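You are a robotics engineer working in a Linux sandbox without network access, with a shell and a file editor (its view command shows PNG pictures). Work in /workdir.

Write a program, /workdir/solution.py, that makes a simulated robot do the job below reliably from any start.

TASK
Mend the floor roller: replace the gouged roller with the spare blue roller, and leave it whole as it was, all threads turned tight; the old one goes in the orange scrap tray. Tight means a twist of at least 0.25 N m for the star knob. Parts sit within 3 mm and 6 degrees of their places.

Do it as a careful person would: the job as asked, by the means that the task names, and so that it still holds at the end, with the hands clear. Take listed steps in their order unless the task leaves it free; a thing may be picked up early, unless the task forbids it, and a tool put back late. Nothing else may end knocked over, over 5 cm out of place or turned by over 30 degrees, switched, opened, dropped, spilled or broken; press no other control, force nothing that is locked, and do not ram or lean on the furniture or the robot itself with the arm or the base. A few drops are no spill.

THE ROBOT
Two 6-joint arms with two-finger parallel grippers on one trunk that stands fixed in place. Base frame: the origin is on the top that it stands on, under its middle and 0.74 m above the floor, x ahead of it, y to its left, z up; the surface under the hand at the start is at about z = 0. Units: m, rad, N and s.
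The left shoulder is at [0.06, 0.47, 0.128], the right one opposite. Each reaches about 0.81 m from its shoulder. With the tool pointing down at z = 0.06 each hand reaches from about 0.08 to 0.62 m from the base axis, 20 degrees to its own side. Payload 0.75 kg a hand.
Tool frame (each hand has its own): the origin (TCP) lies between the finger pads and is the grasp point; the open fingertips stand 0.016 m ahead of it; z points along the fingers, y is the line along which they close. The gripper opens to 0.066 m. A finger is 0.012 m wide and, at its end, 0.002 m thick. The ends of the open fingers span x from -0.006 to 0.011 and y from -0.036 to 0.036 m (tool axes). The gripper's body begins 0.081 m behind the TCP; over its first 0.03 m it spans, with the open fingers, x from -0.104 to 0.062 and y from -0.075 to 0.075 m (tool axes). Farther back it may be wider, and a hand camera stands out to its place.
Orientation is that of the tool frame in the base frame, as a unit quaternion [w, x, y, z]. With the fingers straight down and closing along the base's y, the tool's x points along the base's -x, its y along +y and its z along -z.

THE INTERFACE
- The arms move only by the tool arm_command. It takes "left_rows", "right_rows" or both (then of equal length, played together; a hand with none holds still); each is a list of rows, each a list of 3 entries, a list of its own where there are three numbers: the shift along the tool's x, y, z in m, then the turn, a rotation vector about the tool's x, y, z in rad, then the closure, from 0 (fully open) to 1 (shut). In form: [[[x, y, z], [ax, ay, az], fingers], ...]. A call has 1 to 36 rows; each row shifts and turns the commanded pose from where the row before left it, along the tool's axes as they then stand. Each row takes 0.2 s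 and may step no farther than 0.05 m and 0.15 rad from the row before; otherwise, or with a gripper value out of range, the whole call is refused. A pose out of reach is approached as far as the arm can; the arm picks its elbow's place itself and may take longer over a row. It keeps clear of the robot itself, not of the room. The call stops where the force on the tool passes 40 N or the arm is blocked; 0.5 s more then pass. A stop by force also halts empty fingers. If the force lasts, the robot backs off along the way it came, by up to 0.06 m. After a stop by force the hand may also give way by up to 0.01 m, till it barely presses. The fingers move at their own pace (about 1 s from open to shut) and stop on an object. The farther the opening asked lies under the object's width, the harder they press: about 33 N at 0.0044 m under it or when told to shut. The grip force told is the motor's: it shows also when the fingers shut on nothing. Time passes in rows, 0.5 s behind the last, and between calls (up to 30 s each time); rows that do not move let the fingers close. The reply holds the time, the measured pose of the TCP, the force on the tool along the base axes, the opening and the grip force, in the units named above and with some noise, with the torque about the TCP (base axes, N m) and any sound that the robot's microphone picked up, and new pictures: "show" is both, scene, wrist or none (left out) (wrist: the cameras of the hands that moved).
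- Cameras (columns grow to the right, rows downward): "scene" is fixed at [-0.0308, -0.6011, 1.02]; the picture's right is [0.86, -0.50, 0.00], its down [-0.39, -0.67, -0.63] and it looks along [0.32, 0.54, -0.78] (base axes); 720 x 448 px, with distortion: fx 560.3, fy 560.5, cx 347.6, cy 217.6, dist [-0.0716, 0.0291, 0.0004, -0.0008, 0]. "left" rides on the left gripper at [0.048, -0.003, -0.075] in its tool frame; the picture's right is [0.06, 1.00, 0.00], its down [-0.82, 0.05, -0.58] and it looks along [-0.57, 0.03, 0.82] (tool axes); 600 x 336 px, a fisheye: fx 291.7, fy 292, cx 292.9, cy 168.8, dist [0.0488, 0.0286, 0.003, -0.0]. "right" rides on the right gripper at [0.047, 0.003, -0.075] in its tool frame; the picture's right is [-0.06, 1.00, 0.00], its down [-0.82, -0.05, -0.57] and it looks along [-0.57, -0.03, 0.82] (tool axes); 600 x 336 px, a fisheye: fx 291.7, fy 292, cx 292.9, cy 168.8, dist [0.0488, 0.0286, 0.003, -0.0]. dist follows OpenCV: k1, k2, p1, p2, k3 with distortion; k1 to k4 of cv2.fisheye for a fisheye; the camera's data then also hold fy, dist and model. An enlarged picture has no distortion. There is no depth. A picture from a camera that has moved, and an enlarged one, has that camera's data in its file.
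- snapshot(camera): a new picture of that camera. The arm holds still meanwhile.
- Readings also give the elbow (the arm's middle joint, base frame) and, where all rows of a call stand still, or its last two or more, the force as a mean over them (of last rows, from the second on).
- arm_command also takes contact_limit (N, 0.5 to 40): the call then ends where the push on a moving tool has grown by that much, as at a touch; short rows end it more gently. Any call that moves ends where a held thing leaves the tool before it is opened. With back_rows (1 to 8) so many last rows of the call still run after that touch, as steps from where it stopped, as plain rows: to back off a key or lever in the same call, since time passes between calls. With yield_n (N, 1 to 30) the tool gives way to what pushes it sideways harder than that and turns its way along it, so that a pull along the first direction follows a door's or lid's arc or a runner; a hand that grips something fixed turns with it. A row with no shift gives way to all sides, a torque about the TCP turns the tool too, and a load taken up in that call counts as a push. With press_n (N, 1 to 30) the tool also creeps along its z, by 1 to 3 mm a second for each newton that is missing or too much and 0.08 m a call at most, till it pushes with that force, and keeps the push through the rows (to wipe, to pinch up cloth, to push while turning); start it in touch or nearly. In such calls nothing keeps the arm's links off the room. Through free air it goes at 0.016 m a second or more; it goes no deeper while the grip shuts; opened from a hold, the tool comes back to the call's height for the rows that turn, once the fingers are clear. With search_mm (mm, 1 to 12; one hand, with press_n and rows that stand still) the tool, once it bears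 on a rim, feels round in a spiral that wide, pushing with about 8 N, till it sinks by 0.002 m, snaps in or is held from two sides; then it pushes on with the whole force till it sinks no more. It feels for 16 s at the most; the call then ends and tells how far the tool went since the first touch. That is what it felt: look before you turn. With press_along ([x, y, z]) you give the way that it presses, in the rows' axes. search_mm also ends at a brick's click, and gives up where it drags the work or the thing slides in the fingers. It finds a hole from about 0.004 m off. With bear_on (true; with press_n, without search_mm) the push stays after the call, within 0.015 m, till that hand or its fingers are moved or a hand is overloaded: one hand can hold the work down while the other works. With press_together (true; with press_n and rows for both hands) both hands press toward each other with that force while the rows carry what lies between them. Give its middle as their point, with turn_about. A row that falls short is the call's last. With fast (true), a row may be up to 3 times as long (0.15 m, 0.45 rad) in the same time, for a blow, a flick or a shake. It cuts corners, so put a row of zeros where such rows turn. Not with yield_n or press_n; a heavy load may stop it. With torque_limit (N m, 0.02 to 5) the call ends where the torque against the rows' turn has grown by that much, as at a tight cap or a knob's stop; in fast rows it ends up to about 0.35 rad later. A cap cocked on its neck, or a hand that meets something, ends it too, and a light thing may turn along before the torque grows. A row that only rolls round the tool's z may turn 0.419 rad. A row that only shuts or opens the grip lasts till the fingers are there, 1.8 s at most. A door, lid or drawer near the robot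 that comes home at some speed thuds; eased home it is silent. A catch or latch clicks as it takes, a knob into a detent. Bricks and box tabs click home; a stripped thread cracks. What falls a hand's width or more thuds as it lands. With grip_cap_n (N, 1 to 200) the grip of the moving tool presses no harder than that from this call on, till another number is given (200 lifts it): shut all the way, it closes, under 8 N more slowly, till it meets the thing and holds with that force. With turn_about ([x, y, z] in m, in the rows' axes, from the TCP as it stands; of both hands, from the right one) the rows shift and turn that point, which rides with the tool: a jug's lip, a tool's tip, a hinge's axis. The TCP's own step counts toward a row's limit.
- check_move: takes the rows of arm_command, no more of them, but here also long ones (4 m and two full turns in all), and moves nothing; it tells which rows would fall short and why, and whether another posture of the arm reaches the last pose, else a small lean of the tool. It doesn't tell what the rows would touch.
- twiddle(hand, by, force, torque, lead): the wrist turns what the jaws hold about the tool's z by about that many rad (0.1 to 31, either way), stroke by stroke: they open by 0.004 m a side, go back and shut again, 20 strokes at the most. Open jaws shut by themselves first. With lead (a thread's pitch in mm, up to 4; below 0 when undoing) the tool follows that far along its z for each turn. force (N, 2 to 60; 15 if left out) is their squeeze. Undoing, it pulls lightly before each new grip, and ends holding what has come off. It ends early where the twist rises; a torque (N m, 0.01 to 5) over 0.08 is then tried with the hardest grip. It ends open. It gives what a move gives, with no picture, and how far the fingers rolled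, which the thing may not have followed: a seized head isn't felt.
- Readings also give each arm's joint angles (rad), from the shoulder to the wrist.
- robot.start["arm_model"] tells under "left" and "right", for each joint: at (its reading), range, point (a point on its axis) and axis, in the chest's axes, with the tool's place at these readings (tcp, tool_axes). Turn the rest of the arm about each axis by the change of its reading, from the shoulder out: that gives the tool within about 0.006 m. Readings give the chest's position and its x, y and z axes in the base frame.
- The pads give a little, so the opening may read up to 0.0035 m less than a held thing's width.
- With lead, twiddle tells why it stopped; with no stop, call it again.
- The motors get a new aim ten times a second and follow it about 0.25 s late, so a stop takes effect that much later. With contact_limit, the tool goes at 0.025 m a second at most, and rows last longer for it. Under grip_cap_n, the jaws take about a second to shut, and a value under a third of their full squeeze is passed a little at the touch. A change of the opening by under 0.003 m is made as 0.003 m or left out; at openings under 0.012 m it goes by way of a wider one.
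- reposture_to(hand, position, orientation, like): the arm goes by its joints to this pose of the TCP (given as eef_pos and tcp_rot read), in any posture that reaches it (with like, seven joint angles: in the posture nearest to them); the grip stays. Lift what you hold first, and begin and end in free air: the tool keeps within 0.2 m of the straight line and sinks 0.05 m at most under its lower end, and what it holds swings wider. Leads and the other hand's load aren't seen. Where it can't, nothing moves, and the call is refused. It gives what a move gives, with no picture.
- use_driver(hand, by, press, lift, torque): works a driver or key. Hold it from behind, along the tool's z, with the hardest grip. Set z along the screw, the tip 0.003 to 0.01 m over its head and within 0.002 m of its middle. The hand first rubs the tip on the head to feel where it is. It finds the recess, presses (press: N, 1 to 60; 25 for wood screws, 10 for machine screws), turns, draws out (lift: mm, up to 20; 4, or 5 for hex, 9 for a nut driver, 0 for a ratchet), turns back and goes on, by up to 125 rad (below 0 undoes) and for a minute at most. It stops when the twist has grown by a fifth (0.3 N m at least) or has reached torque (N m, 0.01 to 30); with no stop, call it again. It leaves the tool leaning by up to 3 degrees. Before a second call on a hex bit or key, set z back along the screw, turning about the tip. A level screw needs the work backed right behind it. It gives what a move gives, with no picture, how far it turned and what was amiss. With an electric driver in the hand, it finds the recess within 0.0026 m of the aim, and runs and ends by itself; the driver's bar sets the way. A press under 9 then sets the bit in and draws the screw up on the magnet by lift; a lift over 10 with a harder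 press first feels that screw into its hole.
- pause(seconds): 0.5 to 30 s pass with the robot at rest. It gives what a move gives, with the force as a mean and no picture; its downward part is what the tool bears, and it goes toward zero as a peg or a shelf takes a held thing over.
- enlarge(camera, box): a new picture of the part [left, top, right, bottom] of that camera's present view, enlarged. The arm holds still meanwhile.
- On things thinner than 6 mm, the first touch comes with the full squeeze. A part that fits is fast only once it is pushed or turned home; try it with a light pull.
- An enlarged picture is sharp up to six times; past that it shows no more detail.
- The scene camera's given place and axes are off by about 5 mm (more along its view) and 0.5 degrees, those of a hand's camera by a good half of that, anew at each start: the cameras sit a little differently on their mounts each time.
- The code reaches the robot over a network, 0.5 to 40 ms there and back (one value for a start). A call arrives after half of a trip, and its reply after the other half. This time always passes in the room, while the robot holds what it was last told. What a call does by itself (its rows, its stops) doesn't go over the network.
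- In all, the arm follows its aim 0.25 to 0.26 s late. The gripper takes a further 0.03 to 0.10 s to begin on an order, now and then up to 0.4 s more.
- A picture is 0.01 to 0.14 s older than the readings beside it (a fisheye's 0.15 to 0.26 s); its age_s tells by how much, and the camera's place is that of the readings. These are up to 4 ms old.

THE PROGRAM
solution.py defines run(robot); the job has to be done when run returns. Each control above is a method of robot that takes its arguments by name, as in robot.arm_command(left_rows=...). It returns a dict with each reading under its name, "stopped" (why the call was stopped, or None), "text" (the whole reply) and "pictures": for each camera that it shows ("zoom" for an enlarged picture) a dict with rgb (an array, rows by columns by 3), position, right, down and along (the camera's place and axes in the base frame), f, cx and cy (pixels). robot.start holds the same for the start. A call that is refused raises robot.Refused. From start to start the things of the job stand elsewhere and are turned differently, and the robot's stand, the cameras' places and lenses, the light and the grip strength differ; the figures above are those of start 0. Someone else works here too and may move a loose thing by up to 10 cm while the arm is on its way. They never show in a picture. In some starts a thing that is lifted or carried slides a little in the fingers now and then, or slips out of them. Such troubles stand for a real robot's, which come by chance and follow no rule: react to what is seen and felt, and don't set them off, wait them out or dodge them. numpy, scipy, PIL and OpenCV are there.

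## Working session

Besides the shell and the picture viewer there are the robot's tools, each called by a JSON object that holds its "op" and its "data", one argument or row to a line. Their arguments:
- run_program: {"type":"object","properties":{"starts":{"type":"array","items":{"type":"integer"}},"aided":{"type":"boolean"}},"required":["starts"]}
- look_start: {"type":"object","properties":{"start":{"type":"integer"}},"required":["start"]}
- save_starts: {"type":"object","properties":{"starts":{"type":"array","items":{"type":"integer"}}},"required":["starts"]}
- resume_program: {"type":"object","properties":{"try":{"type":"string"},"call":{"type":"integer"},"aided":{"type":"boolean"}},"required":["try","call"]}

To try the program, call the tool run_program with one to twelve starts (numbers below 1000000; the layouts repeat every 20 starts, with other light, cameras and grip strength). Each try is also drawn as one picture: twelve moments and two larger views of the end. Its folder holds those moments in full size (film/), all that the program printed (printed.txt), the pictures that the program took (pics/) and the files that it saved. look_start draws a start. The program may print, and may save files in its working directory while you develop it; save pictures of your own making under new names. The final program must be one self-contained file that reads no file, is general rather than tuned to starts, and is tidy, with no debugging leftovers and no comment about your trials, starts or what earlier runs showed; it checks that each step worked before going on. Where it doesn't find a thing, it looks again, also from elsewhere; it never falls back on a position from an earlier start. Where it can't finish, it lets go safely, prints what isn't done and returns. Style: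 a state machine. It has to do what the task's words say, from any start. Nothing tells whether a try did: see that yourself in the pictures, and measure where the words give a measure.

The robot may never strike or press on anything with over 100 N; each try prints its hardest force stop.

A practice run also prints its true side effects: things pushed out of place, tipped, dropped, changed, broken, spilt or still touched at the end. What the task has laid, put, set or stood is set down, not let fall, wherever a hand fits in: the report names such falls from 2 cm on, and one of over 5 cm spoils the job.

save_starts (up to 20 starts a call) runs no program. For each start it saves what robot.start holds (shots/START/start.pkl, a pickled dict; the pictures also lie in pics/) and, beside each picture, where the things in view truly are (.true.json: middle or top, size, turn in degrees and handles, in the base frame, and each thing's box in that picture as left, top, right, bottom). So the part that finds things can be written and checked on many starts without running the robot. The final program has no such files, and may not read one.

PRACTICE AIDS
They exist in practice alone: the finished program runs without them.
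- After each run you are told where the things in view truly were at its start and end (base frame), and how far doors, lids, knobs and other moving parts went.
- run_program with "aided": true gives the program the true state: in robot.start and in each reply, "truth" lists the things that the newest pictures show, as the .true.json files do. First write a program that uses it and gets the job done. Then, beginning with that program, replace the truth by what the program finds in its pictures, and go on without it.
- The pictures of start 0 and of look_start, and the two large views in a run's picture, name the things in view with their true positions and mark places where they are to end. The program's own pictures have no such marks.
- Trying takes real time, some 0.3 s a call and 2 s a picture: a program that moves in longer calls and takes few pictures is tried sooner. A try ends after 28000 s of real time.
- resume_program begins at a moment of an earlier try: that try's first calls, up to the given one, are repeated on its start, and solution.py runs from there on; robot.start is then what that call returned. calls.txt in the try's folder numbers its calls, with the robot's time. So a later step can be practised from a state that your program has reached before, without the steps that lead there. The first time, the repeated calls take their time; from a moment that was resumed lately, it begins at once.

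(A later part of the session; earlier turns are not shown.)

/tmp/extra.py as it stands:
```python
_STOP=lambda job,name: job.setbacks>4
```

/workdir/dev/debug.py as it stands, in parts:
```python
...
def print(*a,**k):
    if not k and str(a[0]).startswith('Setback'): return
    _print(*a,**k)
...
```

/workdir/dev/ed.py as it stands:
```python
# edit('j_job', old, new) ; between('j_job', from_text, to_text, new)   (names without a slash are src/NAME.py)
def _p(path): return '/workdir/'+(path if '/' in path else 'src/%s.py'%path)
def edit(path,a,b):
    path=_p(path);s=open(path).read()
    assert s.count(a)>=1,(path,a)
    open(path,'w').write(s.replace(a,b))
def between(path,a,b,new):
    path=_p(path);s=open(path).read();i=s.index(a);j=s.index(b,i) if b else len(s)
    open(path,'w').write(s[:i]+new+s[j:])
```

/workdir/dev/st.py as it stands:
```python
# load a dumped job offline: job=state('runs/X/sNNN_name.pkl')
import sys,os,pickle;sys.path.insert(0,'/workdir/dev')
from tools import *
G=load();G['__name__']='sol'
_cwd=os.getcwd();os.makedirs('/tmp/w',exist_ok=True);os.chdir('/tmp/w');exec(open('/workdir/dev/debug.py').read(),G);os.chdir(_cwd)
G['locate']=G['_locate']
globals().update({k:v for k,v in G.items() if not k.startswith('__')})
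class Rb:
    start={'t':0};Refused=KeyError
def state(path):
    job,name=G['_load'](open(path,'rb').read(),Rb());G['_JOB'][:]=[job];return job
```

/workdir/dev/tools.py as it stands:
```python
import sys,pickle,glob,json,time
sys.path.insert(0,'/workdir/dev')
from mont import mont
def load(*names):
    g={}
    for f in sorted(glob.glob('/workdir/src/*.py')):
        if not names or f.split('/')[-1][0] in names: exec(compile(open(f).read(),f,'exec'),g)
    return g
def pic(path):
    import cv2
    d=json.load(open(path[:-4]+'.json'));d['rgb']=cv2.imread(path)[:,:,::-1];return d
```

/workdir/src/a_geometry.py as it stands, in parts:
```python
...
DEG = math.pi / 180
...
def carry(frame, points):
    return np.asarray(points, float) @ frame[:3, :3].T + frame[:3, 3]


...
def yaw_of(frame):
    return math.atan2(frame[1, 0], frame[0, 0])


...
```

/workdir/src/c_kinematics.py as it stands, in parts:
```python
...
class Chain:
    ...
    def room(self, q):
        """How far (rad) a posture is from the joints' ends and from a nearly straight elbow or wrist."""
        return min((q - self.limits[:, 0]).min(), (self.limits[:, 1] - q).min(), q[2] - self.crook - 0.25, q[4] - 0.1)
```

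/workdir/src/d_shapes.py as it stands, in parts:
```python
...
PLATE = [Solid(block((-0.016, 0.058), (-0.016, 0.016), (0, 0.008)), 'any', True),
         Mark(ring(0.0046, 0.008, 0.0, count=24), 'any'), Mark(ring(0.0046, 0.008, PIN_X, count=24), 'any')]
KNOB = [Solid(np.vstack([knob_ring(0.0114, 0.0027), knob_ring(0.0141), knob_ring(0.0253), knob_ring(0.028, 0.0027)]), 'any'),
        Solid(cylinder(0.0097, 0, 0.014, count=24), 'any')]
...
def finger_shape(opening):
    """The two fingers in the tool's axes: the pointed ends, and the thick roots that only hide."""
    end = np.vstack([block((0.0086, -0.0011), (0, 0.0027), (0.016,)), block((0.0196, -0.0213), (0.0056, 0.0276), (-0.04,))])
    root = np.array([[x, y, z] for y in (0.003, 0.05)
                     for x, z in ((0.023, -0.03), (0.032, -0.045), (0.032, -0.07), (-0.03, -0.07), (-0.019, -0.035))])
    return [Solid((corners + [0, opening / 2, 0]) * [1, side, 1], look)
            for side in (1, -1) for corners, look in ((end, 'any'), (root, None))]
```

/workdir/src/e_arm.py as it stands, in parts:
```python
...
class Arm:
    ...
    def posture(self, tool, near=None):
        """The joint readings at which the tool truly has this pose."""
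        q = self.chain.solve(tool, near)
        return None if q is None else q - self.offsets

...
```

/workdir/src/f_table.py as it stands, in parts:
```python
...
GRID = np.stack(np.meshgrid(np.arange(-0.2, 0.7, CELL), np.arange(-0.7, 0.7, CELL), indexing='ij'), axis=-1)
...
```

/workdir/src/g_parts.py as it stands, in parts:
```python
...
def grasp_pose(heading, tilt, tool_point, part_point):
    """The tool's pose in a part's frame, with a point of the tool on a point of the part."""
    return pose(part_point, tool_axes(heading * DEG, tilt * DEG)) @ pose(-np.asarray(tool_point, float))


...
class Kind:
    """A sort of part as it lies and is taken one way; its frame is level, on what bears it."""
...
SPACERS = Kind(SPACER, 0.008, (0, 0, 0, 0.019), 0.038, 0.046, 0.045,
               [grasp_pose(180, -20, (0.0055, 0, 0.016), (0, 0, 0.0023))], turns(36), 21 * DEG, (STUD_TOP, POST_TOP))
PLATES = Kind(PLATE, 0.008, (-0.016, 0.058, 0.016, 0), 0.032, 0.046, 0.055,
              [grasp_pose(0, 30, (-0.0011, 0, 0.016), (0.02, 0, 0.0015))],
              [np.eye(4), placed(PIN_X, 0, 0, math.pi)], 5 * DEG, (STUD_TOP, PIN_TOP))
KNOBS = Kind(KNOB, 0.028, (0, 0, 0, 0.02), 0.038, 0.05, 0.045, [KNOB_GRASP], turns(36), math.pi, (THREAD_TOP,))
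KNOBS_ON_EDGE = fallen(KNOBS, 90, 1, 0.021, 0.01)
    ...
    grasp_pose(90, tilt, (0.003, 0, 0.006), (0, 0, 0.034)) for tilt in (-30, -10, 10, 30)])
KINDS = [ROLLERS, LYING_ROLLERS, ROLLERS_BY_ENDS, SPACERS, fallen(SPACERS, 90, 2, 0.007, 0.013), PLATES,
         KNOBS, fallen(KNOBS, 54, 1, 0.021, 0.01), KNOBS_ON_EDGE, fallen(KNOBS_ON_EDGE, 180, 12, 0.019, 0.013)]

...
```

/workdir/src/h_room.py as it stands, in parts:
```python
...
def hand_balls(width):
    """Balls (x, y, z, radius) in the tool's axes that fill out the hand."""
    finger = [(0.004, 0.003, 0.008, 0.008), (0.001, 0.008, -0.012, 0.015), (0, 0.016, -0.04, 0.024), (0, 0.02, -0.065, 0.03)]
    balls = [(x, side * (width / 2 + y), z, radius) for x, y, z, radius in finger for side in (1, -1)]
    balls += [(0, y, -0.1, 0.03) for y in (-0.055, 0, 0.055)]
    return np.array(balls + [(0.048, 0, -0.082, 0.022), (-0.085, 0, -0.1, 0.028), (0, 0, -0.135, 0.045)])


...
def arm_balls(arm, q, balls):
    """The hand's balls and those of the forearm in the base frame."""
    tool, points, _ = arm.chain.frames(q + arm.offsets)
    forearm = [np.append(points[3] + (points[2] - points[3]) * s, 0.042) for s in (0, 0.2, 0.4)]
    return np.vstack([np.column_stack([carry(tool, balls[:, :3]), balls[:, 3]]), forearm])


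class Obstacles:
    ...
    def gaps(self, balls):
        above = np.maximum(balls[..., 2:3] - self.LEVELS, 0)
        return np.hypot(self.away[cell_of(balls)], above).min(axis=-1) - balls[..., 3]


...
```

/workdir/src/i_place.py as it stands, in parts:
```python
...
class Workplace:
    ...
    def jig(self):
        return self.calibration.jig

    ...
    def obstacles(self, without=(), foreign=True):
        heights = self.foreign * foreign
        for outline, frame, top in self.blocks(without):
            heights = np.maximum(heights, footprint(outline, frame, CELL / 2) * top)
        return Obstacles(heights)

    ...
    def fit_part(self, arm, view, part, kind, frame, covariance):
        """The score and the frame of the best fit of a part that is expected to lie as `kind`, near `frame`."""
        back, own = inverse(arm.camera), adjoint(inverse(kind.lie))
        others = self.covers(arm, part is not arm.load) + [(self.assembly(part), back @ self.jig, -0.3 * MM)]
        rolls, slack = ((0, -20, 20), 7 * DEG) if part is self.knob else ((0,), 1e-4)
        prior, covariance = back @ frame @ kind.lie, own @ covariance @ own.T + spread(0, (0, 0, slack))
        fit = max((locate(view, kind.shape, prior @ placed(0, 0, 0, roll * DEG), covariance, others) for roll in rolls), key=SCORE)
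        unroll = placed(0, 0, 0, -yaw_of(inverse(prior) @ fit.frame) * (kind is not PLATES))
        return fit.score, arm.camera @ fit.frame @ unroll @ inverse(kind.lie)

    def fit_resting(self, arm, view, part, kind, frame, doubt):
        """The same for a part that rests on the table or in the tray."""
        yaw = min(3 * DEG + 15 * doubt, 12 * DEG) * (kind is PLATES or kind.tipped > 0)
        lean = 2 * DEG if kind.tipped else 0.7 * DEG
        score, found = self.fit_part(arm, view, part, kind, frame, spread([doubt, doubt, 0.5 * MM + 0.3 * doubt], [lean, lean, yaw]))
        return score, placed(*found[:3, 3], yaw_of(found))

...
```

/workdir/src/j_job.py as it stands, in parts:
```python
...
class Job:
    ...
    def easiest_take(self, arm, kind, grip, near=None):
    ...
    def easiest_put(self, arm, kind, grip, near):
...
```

```bash
cd /workdir; cat src/e_arm.py src/f_table.py
```

```text
# ---------------------------------------------------------------- an arm

OPEN = 0.066


class Setback(Exception):
    """A step did not work out; the job is taken up again from a fresh look."""


def tool_axes(heading, tilt):
    """The tool leaning by `tilt` from straight down toward `heading`, with its camera on the upper side."""
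    z = np.array([math.sin(tilt) * math.cos(heading), math.sin(tilt) * math.sin(heading), -math.cos(tilt)])
    y = np.array([math.sin(heading), -math.cos(heading), 0.0])
    return np.column_stack([np.cross(y, z), y, z])


def line(a, b, step, turn=0.1, about=(0, 0, 0)):
    """Poses from a (left out) to b, along which the tool's point `about` goes straight."""
    begin, end = carry(a, about), carry(b, about)
    twist = spin_vector(a[:3, :3].T @ b[:3, :3])
    count = max(1, math.ceil(max(np.linalg.norm(end - begin) / step, np.linalg.norm(twist) / turn)))
    return [pose(begin + (end - begin) * s, a[:3, :3] @ spin(twist * s)) @ pose(-np.asarray(about, float))
            for s in np.arange(1, count + 1) / count]


class Friction:
    """The lead that each joint's aim needs, against the joint's sag and past its friction. Both grow with the
    weight that the joint bears; a Kalman filter for each joint refines the figures."""

    # For each joint, in mrad: sag, sag by the arm's lever, sag by a roller's lever, friction, friction by the lever.
    USUAL = np.array([[0.0, 0, 0, 2.6, 0], [1.1, -50, -4, 2.6, 30], [1.9, -36, -8, 1.5, 22],
                      [0.0, -41, -15, 2.6, 0], [0.0, -16, -20, 3.4, 0], [0.0, 0, 0, 2.9, 0]])
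    DOUBT = np.array([1.5, 5, 4, 1.0, 4])
    SCATTER = (2.5, 3.0, 4.5, 4.0, 4.0, 5.0)
    SHARES = np.array([[0, 0, 0], [0.25, 0.55, 0.2], [0, 0.75, 0.25], [0, 0, 1], [0, 0, 1], [0, 0, 0]])

    def __init__(self, chain):
        self.chain = chain
        self.figures = self.USUAL.copy()
        self.covariance = np.tile(np.diag(self.DOUBT ** 2), (6, 1, 1))

    def terms(self, q, way, laden):
        tool, points, axes = self.chain.frames(q)
        weights = np.array([points[2], points[3], tool[:3, 3]])
        levers = np.cross(weights - points[:, None], axes[:, None]) @ UP
        lever = np.sum(levers * self.SHARES, axis=1)
        return np.column_stack([np.ones(6), lever, laden * levers[:, 2], way, way * np.abs(lever)])

    def lead(self, q, way, laden):
        return np.sum(self.terms(q, np.broadcast_to(way, 6), laden) * self.figures, axis=1) * 1e-3

    def learn(self, q, way, laden, lead):
        surprises = np.clip((lead - self.lead(q, way, laden)) * 1e3, -10, 10)
        for joint, terms in enumerate(self.terms(q, way, laden)):
            if way[joint]:
                covariance = self.covariance[joint]
                covariance[0, 0] += 0.2
                gain = covariance @ terms / (terms @ covariance @ terms + self.SCATTER[joint] ** 2)
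                self.figures[joint] += gain * surprises[joint]
                covariance -= np.outer(gain, terms @ covariance)


class Arm:
    """Drives one arm to true poses, allowing for the errors of its readings and for the friction of its joints.

    `errors` holds the joints' zero errors, their passing play, and a twist of the camera on its mount."""

    PLAY = np.array([0.08, 0.1, 0.1, 0.2, 0.15, 0.2]) * DEG

    def __init__(self, robot, name):
        self.robot, self.name = robot, name
        self.chain = Chain(robot.start, name)
        self.take(robot.start)
        self.command = self.read.copy()
        self.aim = self.q.copy()
        self.friction, self.way, self.in_step = Friction(self.chain), np.zeros(6), False
        self.width = OPEN
        self.load, self.hold = None, None
        self.lens = View(robot.start['pictures'][name])
        self.told_mount = inverse(self.read) @ self.lens.told
        self.errors = np.zeros(18)
        self.seen_at = self.q.copy()

    def take(self, reply):
        w, x, y, z = reply[self.name + '_tcp_rot']
        self.read = pose(reply[self.name + '_eef_pos'], Rotation.from_quat([x, y, z, w]).as_matrix())
        q = np.array(reply[self.name + '_joint angles'])[[0, 1, 3, 4, 5, 6]]
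        weight = np.array([10.0, 10, 10, 1, 1, 1])
        slopes = self.chain.jacobian(q) * weight[:, None]
        miss = difference(self.chain.forward(q), self.read) * weight
        self.q = q + np.linalg.solve(slopes.T @ slopes + np.eye(6), slopes.T @ miss)
        self.opening = reply[self.name + '_opening']
        self.squeeze = reply[self.name + '_gripper_force']
        self.force = np.array(reply[self.name + '_contact_force'])
        self.moment = np.array(reply[self.name + '_moment'])
        self.reply = reply

    @property
    def offsets(self):
        return self.errors[:6] + self.errors[6:12]

    @property
    def tool(self):
        return self.chain.forward(self.q + self.offsets)

    @property
    def mount(self):
        return self.told_mount @ nudge(self.errors[12:])

    @property
    def camera(self):
        return self.tool @ self.mount

    @property
    def laden(self):
        return bool(self.load) and self.load.kind.shape is ROLLER

    def posture(self, tool, near=None):
        """The joint readings at which the tool truly has this pose."""
        q = self.chain.solve(tool, near)
        return None if q is None else q - self.offsets

    def play(self, aims, rest=0, **options):
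        """Sends joint aims as rows, where a number in their place sets the fingers' opening."""
        rows, still = [], [0.0, 0.0, 0.0]
        for aim in aims:
            if np.isscalar(aim):
                self.width = float(np.clip(aim, 0, OPEN))
                rows.append([still, still, 1 - self.width / OPEN])
                continue
            for target in line(self.command, self.chain.forward(aim), 0.045, 0.4 if options.get('fast') else 0.145):
                step = difference(self.command, target).round(4)
                rows.append([step[:3].tolist(), step[3:].tolist(), 1 - self.width / OPEN])
                self.command = self.command @ nudge(step)
            self.aim = aim
        rows += [[still, still, 1 - self.width / OPEN]] * rest
        self.in_step &= not options.get('fast')
        for first in range(0, len(rows), 36):
            self.take(self.robot.arm_command(**{self.name + '_rows': rows[first:first + 36]}, **options))
            if self.reply['stopped'] or 'out of reach' in self.reply['text']:
                self.aim, self.command, self.in_step = self.q.copy(), self.read.copy(), False
                return self.reply['stopped'] or 'out of reach'
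        return None

    def reposture(self, q):
        """Goes to a posture by the robot's own means, which leaves the commanded pose exactly known."""
        aim = q + self.friction.lead(q, 0, self.laden)
        command = self.chain.forward(aim)
        x, y, z, w = Rotation.from_matrix(command[:3, :3]).as_quat()
        self.take(self.robot.reposture_to(hand=self.name, position=command[:3, 3].tolist(), orientation=[w, x, y, z],
                                          like=np.insert(aim, 2, 0).tolist()))
        self.in_step = not self.reply['stopped']
        self.aim, self.command = (aim, command) if self.in_step else (self.q.copy(), self.read.copy())

    def get_in_step(self):
        """Stops and fast rows leave the commanded pose unsure; this settles it anew where the arm stands."""
        with contextlib.suppress(self.robot.Refused):
            self.reposture(self.q)

    def drive(self, postures, rest=0, **options):
        """Goes through postures, with each joint's aim ahead of it by the lead that overcomes its friction."""
        aims, last, lead = [], self.q, self.aim - self.q
        self.way = np.zeros(6)
        for q in postures:
            if not np.isscalar(q):
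                going = np.abs(q - last) > 0.0006
                self.way = np.where(going, np.sign(q - last), self.way)
                last = np.where(going, q, last)
                back, forth = (self.friction.lead(last, way, self.laden) for way in (-1, 1))
                lead = np.where(going, np.where(self.way > 0, forth, back), np.clip(lead, back, forth))
            aims.append(q if np.isscalar(q) else last + lead)
        return self.play(aims, rest, **options)

    def postures(self, poses):
        """Postures for tool poses; finger openings among them are passed on."""
        out, last = [], self.q
        for item in poses:
            if not np.isscalar(item):
                item = last = self.posture(item, last)
                if last is None or self.chain.room(last) < 0.02:
                    raise Setback('a pose is out of the %s arm\'s reach' % self.name)
            out.append(item)
        return out

    def follow(self, postures, rest=0, free=True, **options):
        """Drives through postures where nothing should stop the arm; in `free` air, it learns the joints' friction."""
        stopped = self.drive(postures, rest, **options)
        if stopped:
            raise Setback('the %s arm was stopped: %s' % (self.name, stopped))
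        if free and self.in_step:
            self.friction.learn(self.q, self.way, self.laden, self.aim - self.q)

    def move(self, target, step=0.02, turn=0.1, rest=0, free=True, **options):
        """Moves the tool straight to a pose."""
        self.follow(self.postures(line(self.tool, target, step, turn)), rest, free, **options)

    def settle(self, target, within=1.1 * MM, point=(0, 0, 0), tries=3, free=True):
        """Corrects the pose in small steps until the tool's `point` is where the target has it."""
        for _ in range(tries):
            miss = difference(self.tool @ pose(point), target @ pose(point))
            askew = np.linalg.norm(miss[3:]) > 0.6 * DEG
            if np.linalg.norm(miss[:3]) < within and not askew:
                break
            slopes = adjoint(pose(-np.asarray(point, float))) @ self.chain.jacobian(self.q + self.offsets)
            weight = np.array([1, 1, 1, 0.1, 0.1, 0.1])
            best = None
            for joints in ([0, 1, 2, 3, 4, 5],) if askew else ([0], [1], [2], [0, 1], [0, 2], [1, 2], [0, 1, 2]):
                weight[3:] = 0.1 if askew else 0.0
                step = np.zeros(6)
                rows = slopes[:, joints] * weight[:, None]
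                step[joints] = np.linalg.solve(rows.T @ rows + 1e-5 * np.eye(len(joints)), rows.T @ (miss * weight))
                cost = np.linalg.norm((miss - slopes @ step) * weight) + 0.15 * MM * len(joints)
                if best is None or cost < best[0]:
                    best = cost, step
            self.follow([self.q + best[1]], free=free)

    def grip(self, width, **options):
        """Sets the fingers' opening."""
        self.play([width], **options)


# ---------------------------------------------------------------- what is known of arms and jig

class Calibration:
    """A Kalman filter over both arms' errors and the jig's place (x, y, z, yaw)."""

    ZERO_ERRORS = np.array([1.0, 0.6, 0.7, 2.5, 2.0, 2.0]) * DEG

    def __init__(self, arms):
        self.arms = arms
        self.place = np.zeros(4)
        arm = np.concatenate([self.ZERO_ERRORS, Arm.PLAY, [2.2 * MM] * 3, [0.2 * DEG] * 3])
        self.covariance = np.diag(np.concatenate([arm, arm, [0.02, 0.02, 1 * MM, 5 * DEG]]) ** 2)

    @property
    def jig(self):
        return placed(*self.place)

    def state(self):
        return np.concatenate([arm.errors for arm in self.arms] + [self.place])

    def adopt(self, state):
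        self.arms[0].errors, self.arms[1].errors, self.place = np.split(state.copy(), [18, 36])

    def age(self, arm):
        """The joints' play changes as the arm moves."""
        keep = math.exp(-0.05 - np.linalg.norm(arm.q - arm.seen_at) / 0.6)
        part = np.arange(6, 12) + 18 * self.arms.index(arm)
        arm.errors[6:12] *= keep
        self.covariance[part] *= keep
        self.covariance[:, part] *= keep
        self.covariance[part, part] += (1 - keep ** 2) * Arm.PLAY ** 2
        arm.seen_at = arm.q.copy()

    def slopes(self, predict):
        """A predicted frame, and its twist by each number of the state."""
        state, frame, out = self.state(), predict(), np.zeros((6, 40))
        for index in range(40):
            self.adopt(state + 1e-6 * (np.arange(40) == index))
            out[:, index] = difference(frame, predict()) / 1e-6
        self.adopt(state)
        return frame, out

    def expect(self, predict):
        frame, slopes = self.slopes(predict)
        return frame, slopes @ self.covariance @ slopes.T

    def update(self, arm, predict, fit, floor):
        """Takes a fit in; where that belies what was known, the arm's joints are doubted anew."""
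        noise = np.linalg.inv(fit.information + np.eye(6)) + floor
        before, joints = self.state(), np.arange(6) + 18 * self.arms.index(arm)
        frame, slopes = self.slopes(predict)
        surprise = difference(frame, fit.frame)
        for share in (0.03, 0.1, 0.3, 1):
            if surprise @ np.linalg.solve(slopes @ self.covariance @ slopes.T + noise, surprise) > 40:
                self.covariance[joints, joints] += (share * self.ZERO_ERRORS) ** 2
        for _ in range(3):
            frame, slopes = self.slopes(predict)
            gain = self.covariance @ slopes.T @ np.linalg.inv(slopes @ self.covariance @ slopes.T + noise)
            self.adopt(before + gain @ (difference(frame, fit.frame) + slopes @ (self.state() - before)))
        self.covariance -= gain @ slopes @ self.covariance
        self.covariance = (self.covariance + self.covariance.T) / 2


# ---------------------------------------------------------------- the table from above

CELL = 0.005
GRID = np.stack(np.meshgrid(np.arange(-0.2, 0.7, CELL), np.arange(-0.7, 0.7, CELL), indexing='ij'), axis=-1)
MIDDLE = (np.abs(GRID[..., 0] - 0.2) < 0.25) & (np.abs(GRID[..., 1]) < 0.35)


def cell_of(points):
    index = np.round((np.asarray(points)[..., :2] - GRID[0, 0]) / CELL).astype(int)
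    return tuple(np.moveaxis(np.clip(index, 0, np.array(GRID.shape[:2]) - 1), -1, 0))


def footprint(outline, frame, margin=0.0, cells=GRID):
    """The cells under an outline: a rounded rectangle, given as least x, greatest x, half width and radius."""
    x, y = np.moveaxis((cells - frame[:2, 3]) @ spin(UP * yaw_of(frame))[:2, :2], -1, 0)
    low, high, half, radius = outline
    return np.hypot(x - np.clip(x, low, high), y - np.clip(y, -half, half)) <= radius + margin + 1e-6


def stamp(outline, yaw=0.0, margin=0.0):
    return footprint(outline, placed(0, 0, 0, yaw), margin, np.moveaxis(np.mgrid[-22:23, -22:23], 0, -1) * CELL)


def mean_under(layer, kernel):
    return cv2.filter2D(layer.astype(np.float32), -1, (kernel / kernel.sum()).astype(np.float32),
                        borderType=cv2.BORDER_CONSTANT)


def peaks(score, floor, apart):
    """Places of the highest scores above a floor, the best first."""
    score = score.copy()
    while score.max() > floor:
        place = GRID[np.unravel_index(score.argmax(), score.shape)]
        yield place
        score[np.linalg.norm(GRID - place, axis=-1) < apart] = floor


class Overview:
    """A picture whose pixels are sorted by material. `covers` lists (shape, frame in the camera's axes, margin)
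    for what rides with the camera; `camera` is a function that gives the camera's pose."""

    def __init__(self, view, camera, covers=()):
        self.view, self.camera = view, camera
        pixels = np.stack(np.meshgrid(*(np.arange(0, n, 4) for n in view.size)), axis=-1)
        far = view.rays(pixels).reshape(-1, 3) * 0.3
        clear = np.ones(len(far), bool)
        for shape, frame, margin in covers:
            back = inverse(frame)
            for solid in shape:
                clear &= ~solid.hides(back[:3, 3], carry(back, far), margin)
        self.clear = cv2.resize(clear.reshape(pixels.shape[:2]).astype(np.uint8), tuple(view.size.tolist()))
        where, seen = self.pixels(0.0)
        table = np.median(view.log[where][seen & MIDDLE], axis=0) if (seen & MIDDLE).any() else 0.0
        red, green, blue = np.moveaxis(view.log - table, -1, 0)
        self.masks = {'bare': (np.abs(red - blue) < 0.2) & (np.abs(red - green) < 0.1) & (green > -0.6) & (green < 0.3),
                      'blue': (blue - red > 0.75) & (blue - green > 0.35),
                      'orange': (red - blue > 0.4) & (red - green > 0.15),
                      'grey': np.abs(blue - red - 0.6) < 0.4}

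    def pixels(self, points):
        """The pixels of points, or of the grid's cells at a height, and which of them are in sight."""
        if np.isscalar(points):
            points = np.concatenate([GRID, np.full(GRID.shape[:2] + (1,), points)], axis=-1)
        local = carry(inverse(self.camera()), points)
        u, v = np.moveaxis(np.round(self.view.project(local)).astype(int), -1, 0)
        where = np.clip(v, 0, self.view.size[1] - 1), np.clip(u, 0, self.view.size[0] - 1)
        return where, (where[0] == v) & (where[1] == u) & (local[..., 2] > 0.02) & (self.clear[where] > 0)

    def shows(self, material, points):
        """Which of the points, or of the grid's cells at a height, lie in line with the material."""
        where, seen = self.pixels(points)
        return self.masks[material][where] & seen

    def blocked(self, obstacles, height):
        """The cells of the grid that, at this height, lie behind an obstacle."""
        eye = self.camera()[:3, 3]
        return np.any([obstacles.away[..., level][cell_of(GRID + (eye[:2] - GRID) * (z - height) / (eye[2] - height))] < 0.012
                       for level, z in enumerate(obstacles.LEVELS) if max(height + 0.005, 0.025) < z < eye[2]], axis=0)


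def bare_table(views, height=0.0):
    return np.any([view.shows('bare', height) for view in views], axis=0)


def stack_likeness(view):
    """From -1 to 1, how much each cell looks like the foot of the column of rollers."""
    return np.min([mean_under(sum(view.shows('blue', z) * 1.0 - view.shows('bare', z) for z in heights) / 3,
                              stamp((0, 0, 0, 0.02))) for heights in ((0.025, 0.05, 0.075), (0.16, 0.185, 0.21))], axis=0)


def find_stacks(views):
    """Likely places of the column of rollers, by views whose aim may be off by some centimetres."""
    scores = [stack_likeness(view) for view in views]
    slack = stamp((0, 0, 0, 0.03)).astype(np.uint8)
    return list(peaks(sum(cv2.dilate(score, slack) + 0.2 * score for score in scores), 0.3, 0.07))[:3]


def find_tray(views):
    """The tray's frame, or None."""
    orange = np.clip(sum(view.shows('orange', 0.02) * 1.0 - view.shows('bare', 0.02) for view in views), -1, 1)
    best = 0.35, None
    for yaw in np.arange(0, 180, 7.5) * DEG:
        score = mean_under(orange, stamp(TRAY, yaw))
        if score.max() > best[0]:
            best = score.max(), placed(*GRID[score > score.max() - 0.02].mean(axis=0), 0, yaw)
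    return best[1]


def find_loose(views, kind, obstacles, free):
    """Likely places, on the `free` cells, of the middle of a loose part; the likeliest first."""
    height, score = kind.height * 0.55, 0
    inner, around = stamp((0, 0, 0, min(kind.radius, 0.03))), stamp((0, 0, 0, 0.07)) & ~stamp((0, 0, 0, 0.055))
    for view in views:
        shown = view.shows(kind.material, height) & ~view.blocked(obstacles, height)
        score += np.maximum(mean_under(shown, inner) - 2 * mean_under(shown, around), 0)
        free = free & (mean_under(view.shows('bare', height), stamp((0, 0, 0, 0.025))) < 0.97)
    return list(itertools.islice(peaks(score * free, 0.15, 0.05), 4))


def relief(views):
    """How high each cell may be built up: to the first height at which some view sees the bare table past it."""
    heights, closed = np.zeros(GRID.shape[:2]), np.ones(GRID.shape[:2], bool)
    for z in np.arange(0, 0.26, 0.03):
        closed &= ~bare_table(views, z)
        heights[closed] = z + 0.03
    return cv2.morphologyEx(heights, cv2.MORPH_OPEN, np.ones((3, 3), np.uint8))
```

```bash
cd /workdir; cat dev/drop.py; cat dev/build.sh dev/mk.sh; cat dev/drops.py; cat /tmp/a.py
```

```text
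_STOP=lambda job,name: name=='start_thread'
_DONE=[]
def _DROP(job):
    key=(job.part.name,job.goal)
    if key in _DONE or job.given_up or len(job.moves)>1 and job.moves[1][0] is job.part: return False
    _DONE.append(key)
    return _RNG.random()<{'star knob':0.3,'spacer':0.3,'side plate':0.5}.get(job.part.name,0.7)
#!/bin/bash
# build.sh [extra main file] : dev build ; build.sh final : clean build
cd /workdir
if [ "$1" = final ]; then cat src/*.py > solution.py
elif [ -n "$1" ]; then cat src/*.py "$@" dev/debug.py > solution.py
else cat src/*.py dev/debug.py > solution.py; fi
python3 -m py_compile solution.py && wc -l solution.py
#!/bin/bash
# mk.sh [stop-expression of job,name] [resume pickle]
cd /workdir; : > /tmp/extra.py
[ -n "$1" ] && echo "_STOP=lambda job,name: $1" >> /tmp/extra.py
[ -n "$2" ] && echo "_RESUME='$(base64 -w0 $2)'" >> /tmp/extra.py
dev/build.sh /tmp/extra.py
# drops.py RUNPREFIX : one line for each drop / setback
import sys,glob,re,ast
for d in sorted(glob.glob('/workdir/runs/%s'%sys.argv[1]),key=lambda s:int(s.split('start')[-1])):
    out=[];truth=None;state='';false=0
    for l in open(d+'/log.txt'):
        m=re.match(r'\[(\d+)\]\s*(.*)',l)
        if not m: out.append(l.strip()[:100]);continue
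        n,t=m.groups()
        if t.startswith('=='):
            state=t.split()[1];part=' '.join(t.split(' -> ')[0].split()[2:])
            if state=='give_up': out.append('GIVEUP')
        elif t.startswith('!!'):
            x=re.sub(r"!! Setback\(.(the )?|the commanded.*|\(the readings.*|stopped in row|arm was stopped: |the force on the tool passed its limit|\(\w+ hand\)|.\)$",'',t)
            if 'injected' in x or 'held thing' in x: out.append('\n  [%s] %s %s:'%(n,'DROP' if 'inj' in x else 'SLIP',part));truth=None
            else: out.append('<%s %s: %s>'%(n,state,' '.join(x.split())[:50]))
        elif t.startswith('TRUTH'):
            v=ast.literal_eval(t[6:]);k=(v['centre'],v['tilt'],v['yaw'])
            if k!=truth and (truth is None or max(abs(a-b) for a,b in zip(k[0],truth[0]))>0.004): out.append('true%s t%d'%([round(c*1e3) for c in k[0]],k[1]))
            truth=k
        elif t.startswith('stray at'):
            if 'True' in t:
                p=re.search(r'True \[(.*?)\] (\S+) tipped (\S+)',t);out.append('found%s t%s'%([round(float(c)*1e3) for c in p[1].split()],p[3]))
            else: out.append('x')
        elif t.startswith('caught'): out.append(t)
        elif t.startswith('take') and 'ends' in t: out.append('ENDS')
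    print(d.split('/')[-1],' '.join(out),'| end',state)
from st import *
import glob,time
def grow(job):
    s=job.site
    if s.foreign.shape!=GRID.shape[:2]:
        s.foreign=np.pad(s.foreign,((20,0),(0,0)));s.bare=np.pad(s.bare,((20,0),(0,0)))
    job.relay=False;job.use=lambda arm:setattr(job,'arm',arm)
    return job
for r in ('021_start7','021_start1'):
    job=grow(state(sorted(glob.glob('/workdir/runs/%s/s*_plan.pkl'%r))[-1]));site=job.site
    site.foreign[np.linalg.norm(GRID-[.15,0],axis=-1)<.1]=0
    t=time.time()
    try: job.plan();print(job.arm.name,job.part.kind.width,job.relay,job.target[:3,3],yaw_of(job.target)/DEG,[(p.name,g) for p,g in job.moves[:2]])
    except Setback as e: print(e)
    print(time.time()-t)
```

```bash
cd /workdir; cat > /tmp/b.py <<'E'
from st import *
import glob,time
def grow(job):
    s=job.site
    if s.foreign.shape!=GRID.shape[:2]:
        s.foreign=np.pad(s.foreign,((20,0),(0,0)));s.bare=np.pad(s.bare,((20,0),(0,0)))
    job.relay=False;job.use=lambda arm:setattr(job,'arm',arm)
    return job
job=grow(state(sorted(glob.glob('/workdir/runs/021_start1/s*_plan.pkl'))[-1]));site=job.site
p=job.part;print(p.name,p.where,p.frame[:3,3],yaw_of(p.frame)/DEG,job.goal,site.jig[:3,3],[(q.name,q.where,q.frame[:2,3].round(3)) for q in site.parts],site.tray[:2,3])
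for arm in site.arms:
    for grip in p.kind.grasps:
        print(arm.name,job.easiest_take(arm,p.kind,grip)[0], job.easiest_put(arm,p.kind,grip,None)[0])
        for t in p.kind.turns:
            tool=p.frame@t@grip;q=arm.posture(tool)
            print('  ',None if q is None else (q.round(2),round(arm.chain.room(q),2),site.obstacles([p,p.where]).gaps(arm_balls(arm,q,hand_balls(p.kind.opening))).min().round(3)))
E
dev/py /tmp/b.py; dev/py dev/drops.py '021_start1' | cut -c1-400
```

```text
side plate table [ 0.4542 -0.0422 -0.0029] 153.22359779591568 axle [0.2488 0.102  0.0007] [('star knob', 'table', array([0.11 , 0.152])), ('side plate', 'table', array([ 0.454, -0.042])), ('outer roller', 'axle', array([0., 0.])), ('spacer', 'axle', array([0., 0.])), ('gouged roller', 'tray', array([ 0.254, -0.189])), ('spare roller', 'axle', array([0., 0.]))] [ 0.2375 -0.16  ]
left inf 0.11945511195291779
   None
   (array([ 1.01,  0.79,  1.16, -0.37,  0.77, -2.33]), np.float64(0.43), np.float64(-0.041))
right inf inf
   None
   (array([ 1.04,  0.88,  0.97, -0.51,  1.3 , -1.46]), np.float64(0.34), np.float64(-0.005))
021_start1 
  [96] DROP side plate: true[436, -32, 4] t0 x x x x x x <152 search: side plate does not show> x found[455, -41, -2] t0.0 
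  [195] DROP outer roller: true[202, 248, 29] t0 found[202, 251, 2] t0.0 
  [237] DROP gouged roller: true[255, -191, 33] t0 found[254, -189, 7] t0.0 
  [291] DROP spacer: true[312, 314, 4] t0 found[311, 315, 0] t0.0 
  [341] DROP outer roller: true[251, 390, 29] t180 found[250, 393, 2] t0.0 <381 plan: no arm can move the side plate> <382 plan: no arm can move the side plate> <383 plan: no arm can move the side plate> <384 plan: no arm can move the side plate> <385 plan: no arm can move the side plate> <386 plan: no arm can move the side plate> <387 plan: no arm can move the side plate> GIVEUP | end give_up
```

```bash
cd /workdir; cat src/d_shapes.py; cat > /tmp/b.py <<'E'
from st import *
c=np.vstack([s.corners for s in finger_shape(0.046)])
for n,g in (('plate',PLATES.grasps[0]),('spacer',SPACERS.grasps[0])): print(n,carry(g,c)[:,2].min())
for t in (-30,-10,10,30):
    print(t,[carry(grasp_pose(0,t,(x,0,0.016),(0.02,0,0.0015)),c)[:,2].min().round(4) for x in (-0.0011,0.002,0.0055)])
E
dev/py /tmp/b.py
```

```text
# ---------------------------------------------------------------- the shapes of the work (m)

def knob_ring(z, inset=0.0):
    a = np.linspace(0, 2 * math.pi, 48, endpoint=False)
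    radius = 0.0188 + 0.0012 * np.cos(6 * a) - inset
    return np.column_stack([radius * np.cos(a), radius * np.sin(a), np.full(48, z)])


def lying(points, z):
    """Turns an upright cylinder so that it lies along x at height z."""
    return points[:, ::-1] + [0, 0, z]


def moved(shape, frame, seen=True):
    """A copy of a shape at another place; one that is not seen only hides."""
    return [Solid(carry(frame, s.corners), s.look if seen else None, s.creases) if isinstance(s, Solid)
            else Mark(carry(frame, s.corners), s.look if seen else None) for s in shape]


PIN_X, BOARD_TOP, POST_TOP, PIN_TOP, STUD_TOP = 0.042, 0.0116, 0.211, 0.221, 0.230
THREAD_TOP = 0.2267    # the knob's underside where its thread begins to bite
TRAY, TRAY_FLOOR, TRAY_RIM = (-0.075, 0.075, 0.06, 0.0), 0.004, 0.03

# Loose parts have their origin under the middle of the hole that takes the axle.
ROLLER = [Solid(cylinder(0.025, 0, 0.058, 0.002), 'blue'), Mark(ring(0.0068, 0.058, count=24), 'dark')]
SPACER = [Solid(cylinder(0.019, 0, 0.008, 0.0005), 'bright'), Mark(ring(0.0068, 0.008, count=24), 'any')]
PLATE = [Solid(block((-0.016, 0.058), (-0.016, 0.016), (0, 0.008)), 'any', True),
         Mark(ring(0.0046, 0.008, 0.0, count=24), 'any'), Mark(ring(0.0046, 0.008, PIN_X, count=24), 'any')]
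KNOB = [Solid(np.vstack([knob_ring(0.0114, 0.0027), knob_ring(0.0141), knob_ring(0.0253), knob_ring(0.028, 0.0027)]), 'any'),
        Solid(cylinder(0.0097, 0, 0.014, count=24), 'any')]

# The roller's frame in its wooden jig: origin on the table under the axle, x along the handle.
FRAME = [Solid(block((-0.045, 0.2), (-0.05, 0.05), (0, BOARD_TOP)), 'bright', True),
         Solid(block((-0.028, 0.05), (-0.029, 0.029), (0.011, 0.019))),
         Solid(block((0.038, 0.075), (-0.03, 0.03), (0.011, 0.052))),
         Solid(block((0.1597, 0.1803), (-0.029, 0.029), (0.011, 0.104))),
         Solid(block((0.16, 0.18), (0.0115, 0.03), (0.011, 0.1284)), 'bright', True),
         Solid(block((0.16, 0.18), (-0.03, -0.0115), (0.011, 0.1284)), 'bright', True),
         Solid(lying(cylinder(0.011, 0.05, 0.22, count=24), 0.115), 'any'),
         Solid(lying(cylinder(0.018, 0.2, 0.315, count=16), 0.115)),
         Solid(block((0.034, 0.0577), (-0.0157, 0.0157), (0.012, POST_TOP)), 'any', True),
         Solid(cylinder(0.004, 0.21, PIN_TOP, 0.001, PIN_X, 24), 'any'),
         Solid(cylinder(0.006, 0.02, POST_TOP, 0.001, count=24), 'any'),
         Solid(cylinder(0.004, 0.209, STUD_TOP, 0.001, count=24), 'any'),
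         Solid(cylinder(0.025, 0.02, 0.078, 0.002), 'blue'),
         Solid(cylinder(0.019, 0.078, 0.086, 0.0005), 'bright')]


def finger_shape(opening):
    """The two fingers in the tool's axes: the pointed ends, and the thick roots that only hide."""
    end = np.vstack([block((0.0086, -0.0011), (0, 0.0027), (0.016,)), block((0.0196, -0.0213), (0.0056, 0.0276), (-0.04,))])
    root = np.array([[x, y, z] for y in (0.003, 0.05)
                     for x, z in ((0.023, -0.03), (0.032, -0.045), (0.032, -0.07), (-0.03, -0.07), (-0.019, -0.035))])
    return [Solid((corners + [0, opening / 2, 0]) * [1, side, 1], look)
            for side in (1, -1) for corners, look in ((end, 'any'), (root, None))]
plate 0.0014999999999999996
spacer 0.0012397375556904289
-30 [np.float64(-0.0033), np.float64(-0.0018), np.float64(-0.0)]
-10 [np.float64(-0.0002), np.float64(0.0004), np.float64(0.001)]
10 [np.float64(0.0015), np.float64(0.001), np.float64(0.0004)]
30 [np.float64(0.0015), np.float64(-0.0), np.float64(-0.0018)]
```

```bash
cd /workdir; cat > /tmp/e2.py <<'E'
from ed import *
edit('g_parts',"KNOBS = Kind(KNOB,","""PLATES_FROM_ABOVE = dataclasses.replace(PLATES, then=PLATES, penalty=6.0, grasps=[
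    grasp_pose(0, tilt, (x, 0, 0.016), (0.02, 0, 0.0015)) for tilt, x in ((-30, 0.0086), (-10, 0.0086), (10, -0.0011))])
KNOBS = Kind(KNOB,""")
edit('g_parts',"0.013), PLATES,\n         KNOBS,","0.013), PLATES,\n         PLATES_FROM_ABOVE, KNOBS,")
edit('i_place',"(kind is not PLATES)","(kind.shape is not PLATE)")
edit('i_place',"(kind is PLATES or kind.tipped > 0)","(kind.shape is PLATE or kind.tipped > 0)")
E
dev/py /tmp/e2.py && dev/build.sh dev/drop.py && dev/py /tmp/a.py; sed -n 1,200p dev/debug.py | cut -c1-220
```

```text
2193 solution.py
left 0.05 False [0.11 0.19 0.  ] 29.999999999999996 [('outer roller', 'table'), ('spacer', 'table')]
2.5968680381774902
right 0.032 True [ 0.0582 -0.1395  0.    ] -150.00000000000003 [('side plate', 'table'), ('side plate', 'axle')]
2.318403482437134


# ---- development hooks
import pickle as _pickle, time as _time
_LIMIT=3000;_T0=_time.time();_LOG=open('log.txt','w',buffering=1);_N=[0];_TRUTH={};_CALLS=[0];_INJECT=[];_QUIET=[]
np.set_printoptions(suppress=True,linewidth=220,precision=4)
def log(*a): print('[%d]'%_CALLS[0],*a,file=_LOG)
_print=print
def print(*a,**k):
    if not k and str(a[0]).startswith('Setback'): return
    _print(*a,**k)
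class _Spy:
    def __init__(s,r): s._r=r;s.start=r.start;s.Refused=r.Refused
    def __getattr__(s,k):
        f=getattr(s._r,k)
        def g(**kw):
            _CALLS[0]+=1
            if _time.time()-_T0>_LIMIT or _CALLS[0]>1500: raise RuntimeError('dev watchdog')
            cut=None
            if k=='arm_command' and _INJECT:
                key=next(x for x in kw if x.endswith('_rows'));rows=kw[key];cut=int(_INJECT.pop()*(len(rows)-3))
                kw[key]=rows[:cut]+[[a,b,max(0,1-(_JOB[0].arm.opening+0.012)/OPEN)] for a,b,c in rows[cut:cut+4]]
            r=f(**kw)
            if cut is not None: r=dict(r);r['stopped']='injected drop at row %d of %d'%(cut,len(rows))
            if 'truth' in r and _JOB and _JOB[0].moves and _JOB[0].part.where=='unknown':
                n={'side plate':'side plate bar','outer roller':'blue roller','spacer':'nylon spacer','spare roller':'spare blue roller'}.get(_JOB[0].part.name,_JOB[0].part.name)
                for t in r['truth']:
                    if t['name']==n and not (abs(t['centre'][2]-(0.049 if 'roller' in n else 0.082))<0.002 and t['tilt']<3): log('   TRUTH',{a:b for a,b in t.items() if a not in ('box','handles')})
            if 'truth' in r: _TRUTH.update({(t['name'],round(t['centre'][2],2) if t['name'] in ('blue roller','spacer') else 0):t for t in r['truth']})
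            extra=[l for l in r['text'].split('\n') if not l.startswith(('left_','right_','chest','t:','left joints','right joints')) and 'times; it has' not in l]
            if extra or r['stopped']: log('   reply',k,r.get('t'),r['stopped'],extra)
            return r
        return g
def _draw(view,items,gamma=0.7):
    im=np.ascontiguousarray((255*(view.rgb[:,:,::-1]/255.)**gamma).astype(np.uint8))
    for shape,frame,others in items:
        o=Outline(view,shape,frame,others)
        if len(o.points)==0: continue
        px,n,_=o.lay(frame);off,st=o.match(px,n,1.2)
        for p,d,s in zip(px,off,st):
            cv2.circle(im,tuple(int(round(v*16)) for v in p),16,(0,255,0) if abs(d)<1.2 and s>0.4 else (0,0,255),-1,cv2.LINE_AA,4)
    return im
_locate=locate
def locate(view,shape,prior,covariance,others=(),**kw):
    f=_locate(view,shape,prior,covariance,others,**kw);_N[0]+=1
    if _QUIET and covariance[0,0]+covariance[1,1]+covariance[2,2]>1e-4: return f
    name=next((k for k,v in globals().items() if v is shape),'fingers' if len(shape)==4 else 'jig')
    d=difference(prior,f.frame)
    log('   fit',_N[0],name,'score %.2f n %d'%(f.score,f.count),'moved',(d[:3]*1e3).round(1),(d[3:]/DEG).round(1))
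    im=_draw(view,[(shape,f.frame,others)]);cv2.putText(im,'%d c%d %s %.2f'%(_N[0],_CALLS[0],name,f.score),(5,20),0,0.7,(0,255,255),2)
    cv2.imwrite('fit%03d.jpg'%_N[0],im,[1,85])
    return f
def rep(a,tag='',target=None,point=(0,0,0)):
    T=a.tool;s=''
    if target is not None: s='miss %s %s'%(((carry(T,point)-carry(target,point))*1e3).round(1),(spin_vector(T[:3,:3]@target[:3,:3].T)/DEG).round(1))
    log(tag,a.name,'t',a.reply['t'],'tcp',(T[:3,3]*1e3).round(1),s,'lead',((a.aim-a.q)*1e3).round(0),'F',a.force,'M',a.moment,'w %.1f g %.0f'%(a.opening*1e3,a.squeeze))
_play=Arm.play
def _p(a,aims,rest=0,**o):
    r=_play(a,aims,rest,**o)
    last=[x for x in aims if not np.isscalar(x)]
    import sys;f=sys._getframe(1)
    while f and not isinstance(f.f_locals.get('self'),Job): f=f.f_back
    T=a.tool;W=getattr(a,'_want',None);s=''
    if W is not None and last:
        W=a.chain.forward(W+a.offsets);s='miss %s %s'%(((T[:3,3]-W[:3,3])*1e3).round(1),(spin_vector(T[:3,:3]@W[:3,:3].T)/DEG).round(1))
    if a.load and _JOB: s+=' held %s'%((inverse(_JOB[0].site.jig)@T@a.hold)[:3,3]*1e3).round(1)
    log(' ',f.f_code.co_name if f else '',a.name[0],len(aims),'t %.0f'%a.reply['t'],(T[:3,3]*1e3).round(0),s,'lead',((a.aim-a.q)*1e3).round(0),'F',a.force.round(0),'Mz',a.moment[2],'t6 %.2f'%(-a.moment@T[:3,2]),'w %.1f g
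    return r
Arm.play=_p
_FL=open('fric.txt','w',buffering=1)
_learn=Friction.learn
def _l(f,q,way,laden,lead):
    import sys;a=sys._getframe(1).f_locals['self']
    print(f.chain.side,int(laden),_CALLS[0],len(sys._getframe(1).f_locals['postures']),*q.round(4),*way.astype(int),*(lead*1e3).round(2),*((lead-f.lead(q,way,laden))*1e3).round(2),*((a.q-a._want)*1e3).round(2),file=_FL)
    _learn(f,q,way,laden,lead)
Friction.learn=_l
_gis=Arm.get_in_step
def _g(a):
    q,t,l=a.q.copy(),a.reply['t'],a.aim-a.q;was=a.in_step;_gis(a)
    log('   sync',was,'dt %.1f'%(a.reply['t']-t),'moved',((a.q-q)*1e3).round(0),a.reply['stopped'])
Arm.get_in_step=_g
_upd=Calibration.update
def _u(c,arm,predict,fit,floor):
    frame,sl=c.slopes(predict);s=difference(frame,fit.frame)
    log('   chi2 %.0f'%(s@np.linalg.solve(sl@c.covariance@sl.T+np.linalg.inv(fit.information+np.eye(6))+floor,s)));_upd(c,arm,predict,fit,floor)
Calibration.update=_u
_drive=Arm.drive
def _d(a,postures,rest=0,**o):
    a._want=([x for x in postures if not np.isscalar(x)] or [None])[-1]
    return _drive(a,postures,rest,**o)
Arm.drive=_d
_JOB=[];_KINDS={'R':ROLLERS,'S':SPACERS,'P':PLATES,'K':KNOBS,**{'k%d'%i:k for i,k in enumerate([k for k in KINDS if not k.penalty]) if k.tipped},'ends':ROLLERS_BY_ENDS}
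class _P(_pickle.Pickler):
    def persistent_id(s,o):
        if isinstance(o,_Spy): return 'robot'
        if isinstance(o,Kind): return next(k for k,v in _KINDS.items() if v is o)
        if isinstance(o,View): return 'lens'+next(a.name for a in _JOB[0].site.arms if a.lens is o)
        if isinstance(o,type) and globals().get(o.__name__) is o and o.__name__[0].isupper(): return 'cls'+o.__name__
        if isinstance(o,dict) and 'text' in o and 't' in o: return 'reply'
def _dump(job,name):
    import io,zlib;b=io.BytesIO()
    lens={a.name:{k:v for k,v in vars(a.lens).items() if k not in ('rgb','log')} for a in job.site.arms}
    _P(b).dump(job);_pickle.dump((name,_CALLS[0],_N[0],lens,zlib.compress(b.getvalue())),open('s%03d_%s.pkl'%(_CALLS[0],name),'wb'))
def _load(blob,robot):
    import io,zlib
    name,_CALLS[0],_N[0],lens,z=_pickle.loads(blob)
    class U(_pickle.Unpickler):
        def persistent_load(s,k):
            if k=='robot': return robot
            if k=='reply': return robot.start
            if k.startswith('cls'): return globals()[k[3:]]
            if k.startswith('lens'): v=View.__new__(View);vars(v).update(lens[k[4:]]);return v
            return _KINDS[k]
    return U(io.BytesIO(zlib.decompress(z))).load(),name
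def _wrap(name):
    f=getattr(Job,name)
    def g(job):
        if name in ('check','search_axle','plan','bring','find','grasp','thread_on','screw','recover','search','start_thread','tighten'):
            try: _dump(job,name)
            except Exception as e: log('dump failed',repr(e))
        if _time.time()-_T0>_LIMIT: raise RuntimeError('dev watchdog')
        log('==',name,*([job.part.name,'->',job.goal] if job.moves else []),job.arm.name,'t %.0f'%max(a.reply.get('t',0) for a in job.site.arms),'cpu %.0f'%_time.process_time())
        if _STOP and _STOP(job,name): print('dev stop at',name);return None
        if name=='bring' and _DROP and _DROP(job): _INJECT.append(_RNG.random())
        try: r=f(job)
        except Exception as e: log('   !!',repr(e));raise
        if name in ('survey',): log('   jig',job.site.calibration.place,'tray',job.site.tray[:2,3],'spare',job.site.spare.frame[:2,3],'err',[(a.errors[:6]/DEG).round(1) for a in job.site.arms])
        if name=='plan' and job.moves: log('   take',job.part.frame[:3,3],'%.0f'%(yaw_of(job.part.frame)/DEG),'put',job.target[:3,3],'%.0f'%(yaw_of(job.target)/DEG),job.arm.name,'tipped',job.part.kind.tipped,'ends'*(job.
        if job.arm.load and name in ('bring','grasp'): d=difference(inverse(job.part.kind.grasps[0]),job.arm.hold);log('   hold',(d[:3]*1e3).round(1),(d[3:]/DEG).round(1))
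        return r
    g.__name__=name;setattr(Job,name,g)
for _n in 'begin survey search plan find grasp lift bring set_down thread_on release check unscrew start_thread screw tighten recover finish give_up search_axle search_tray'.split():
    if hasattr(Job,_n): _wrap(_n)
_seated=Workplace.fit_on_axle
def _ss(site,arm,part,*a,**k):
    sc,r=_seated(site,arm,part,*a,**k)
    log('   seated',part.name,'%.2f'%sc,(r[:3,3]*1e3).round(1),'tilt',(r[:2,2]/DEG).round(1),'yaw %.0f'%(yaw_of(r)/DEG))
    return sc,r
Workplace.fit_on_axle=_ss
_DROP=globals().get('_DROP');_RNG=np.random.default_rng()
_stray=Workplace.sight_stray
def _st(site,arm,part,place):
    _dump(_JOB[0],'stray');_QUIET.append(1)
    try: r=_stray(site,arm,part,place)
    finally: _QUIET.pop()
    log('   stray at',place,r,*([part.frame[:3,3],'%.0f'%(yaw_of(part.frame)/DEG),'tipped',part.kind.tipped] if r else []));return r
Workplace.sight_stray=_st
_ml=Workplace.marked_like
def _m(site,arm,view,part,frame):
    side=np.vstack([ring(0.025,z) for z in np.linspace(0.01,0.05,9)]);f=inverse(arm.camera)@frame
    side=side[np.sum(unit(inverse(f)[:3,3]-side)*unit(side*[1,1,0]),axis=1)>0.2]
    if len(side): r,_,b=view.sample(view.project(carry(f,side))).T;log('   caught: side',len(side),'clean %.2f'%np.mean(b-r>0.2))
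    return _ml(site,arm,view,part,frame)
Workplace.marked_like=_m
_cl=Workplace.coloured_like
def _c(site,wide,part,kind,frame):
    inner=(carry(frame@kind.lie,kind.corners)+carry(frame,kind.middle))/2;w,seen=wide.pixels(inner);L=wide.view.log
    tw,ts=wide.pixels(0.0);d=np.median(L[w],axis=0)-np.median(L[tw][ts&MIDDLE],axis=0)
    log('   colour',part.name,kind.tipped,'share %.2f seen %.2f b-r %.2f'%(wide.shows(kind.material,inner).mean(),seen.mean(),d[2]-d[0]))
    return _cl(site,wide,part,kind,frame)
Workplace.coloured_like=_c
_caught=Workplace.sight_caught
def _ca(site,arm,part):
    r=_caught(site,arm,part)
    if r: log('   caught',(part.frame[:3,3]*1e3).round(0),'lean %.0f'%(np.hypot(*part.frame[:2,2])/DEG))
    return r
Workplace.sight_caught=_ca
_STOP=globals().get('_STOP');_RESUME=globals().get('_RESUME')
def run(robot):
    t=_time.time();robot=_Spy(robot)
    try:
        if _RESUME:
            import base64;job,name=_load(base64.b64decode(_RESUME),robot)
        else: job,name=Job(robot),'begin'
        _JOB[:]=[job];job.run(getattr(job,name))
    except Exception as e:
        import traceback; log(traceback.format_exc()); print('CRASH',repr(e)[:200],[(f.name,f.lineno) for f in traceback.extract_tb(e.__traceback__)][-3:])
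    finally: print('real %.0f s, calls %d'%(_time.time()-t,_CALLS[0]))
```

```bash
cd /workdir; sed -i "s/'ends':ROLLERS_BY_ENDS}/'ends':ROLLERS_BY_ENDS,'pfa':PLATES_FROM_ABOVE}/" dev/debug.py; dev/mk.sh "job.setbacks>4"
```

```text
2187 solution.py
```

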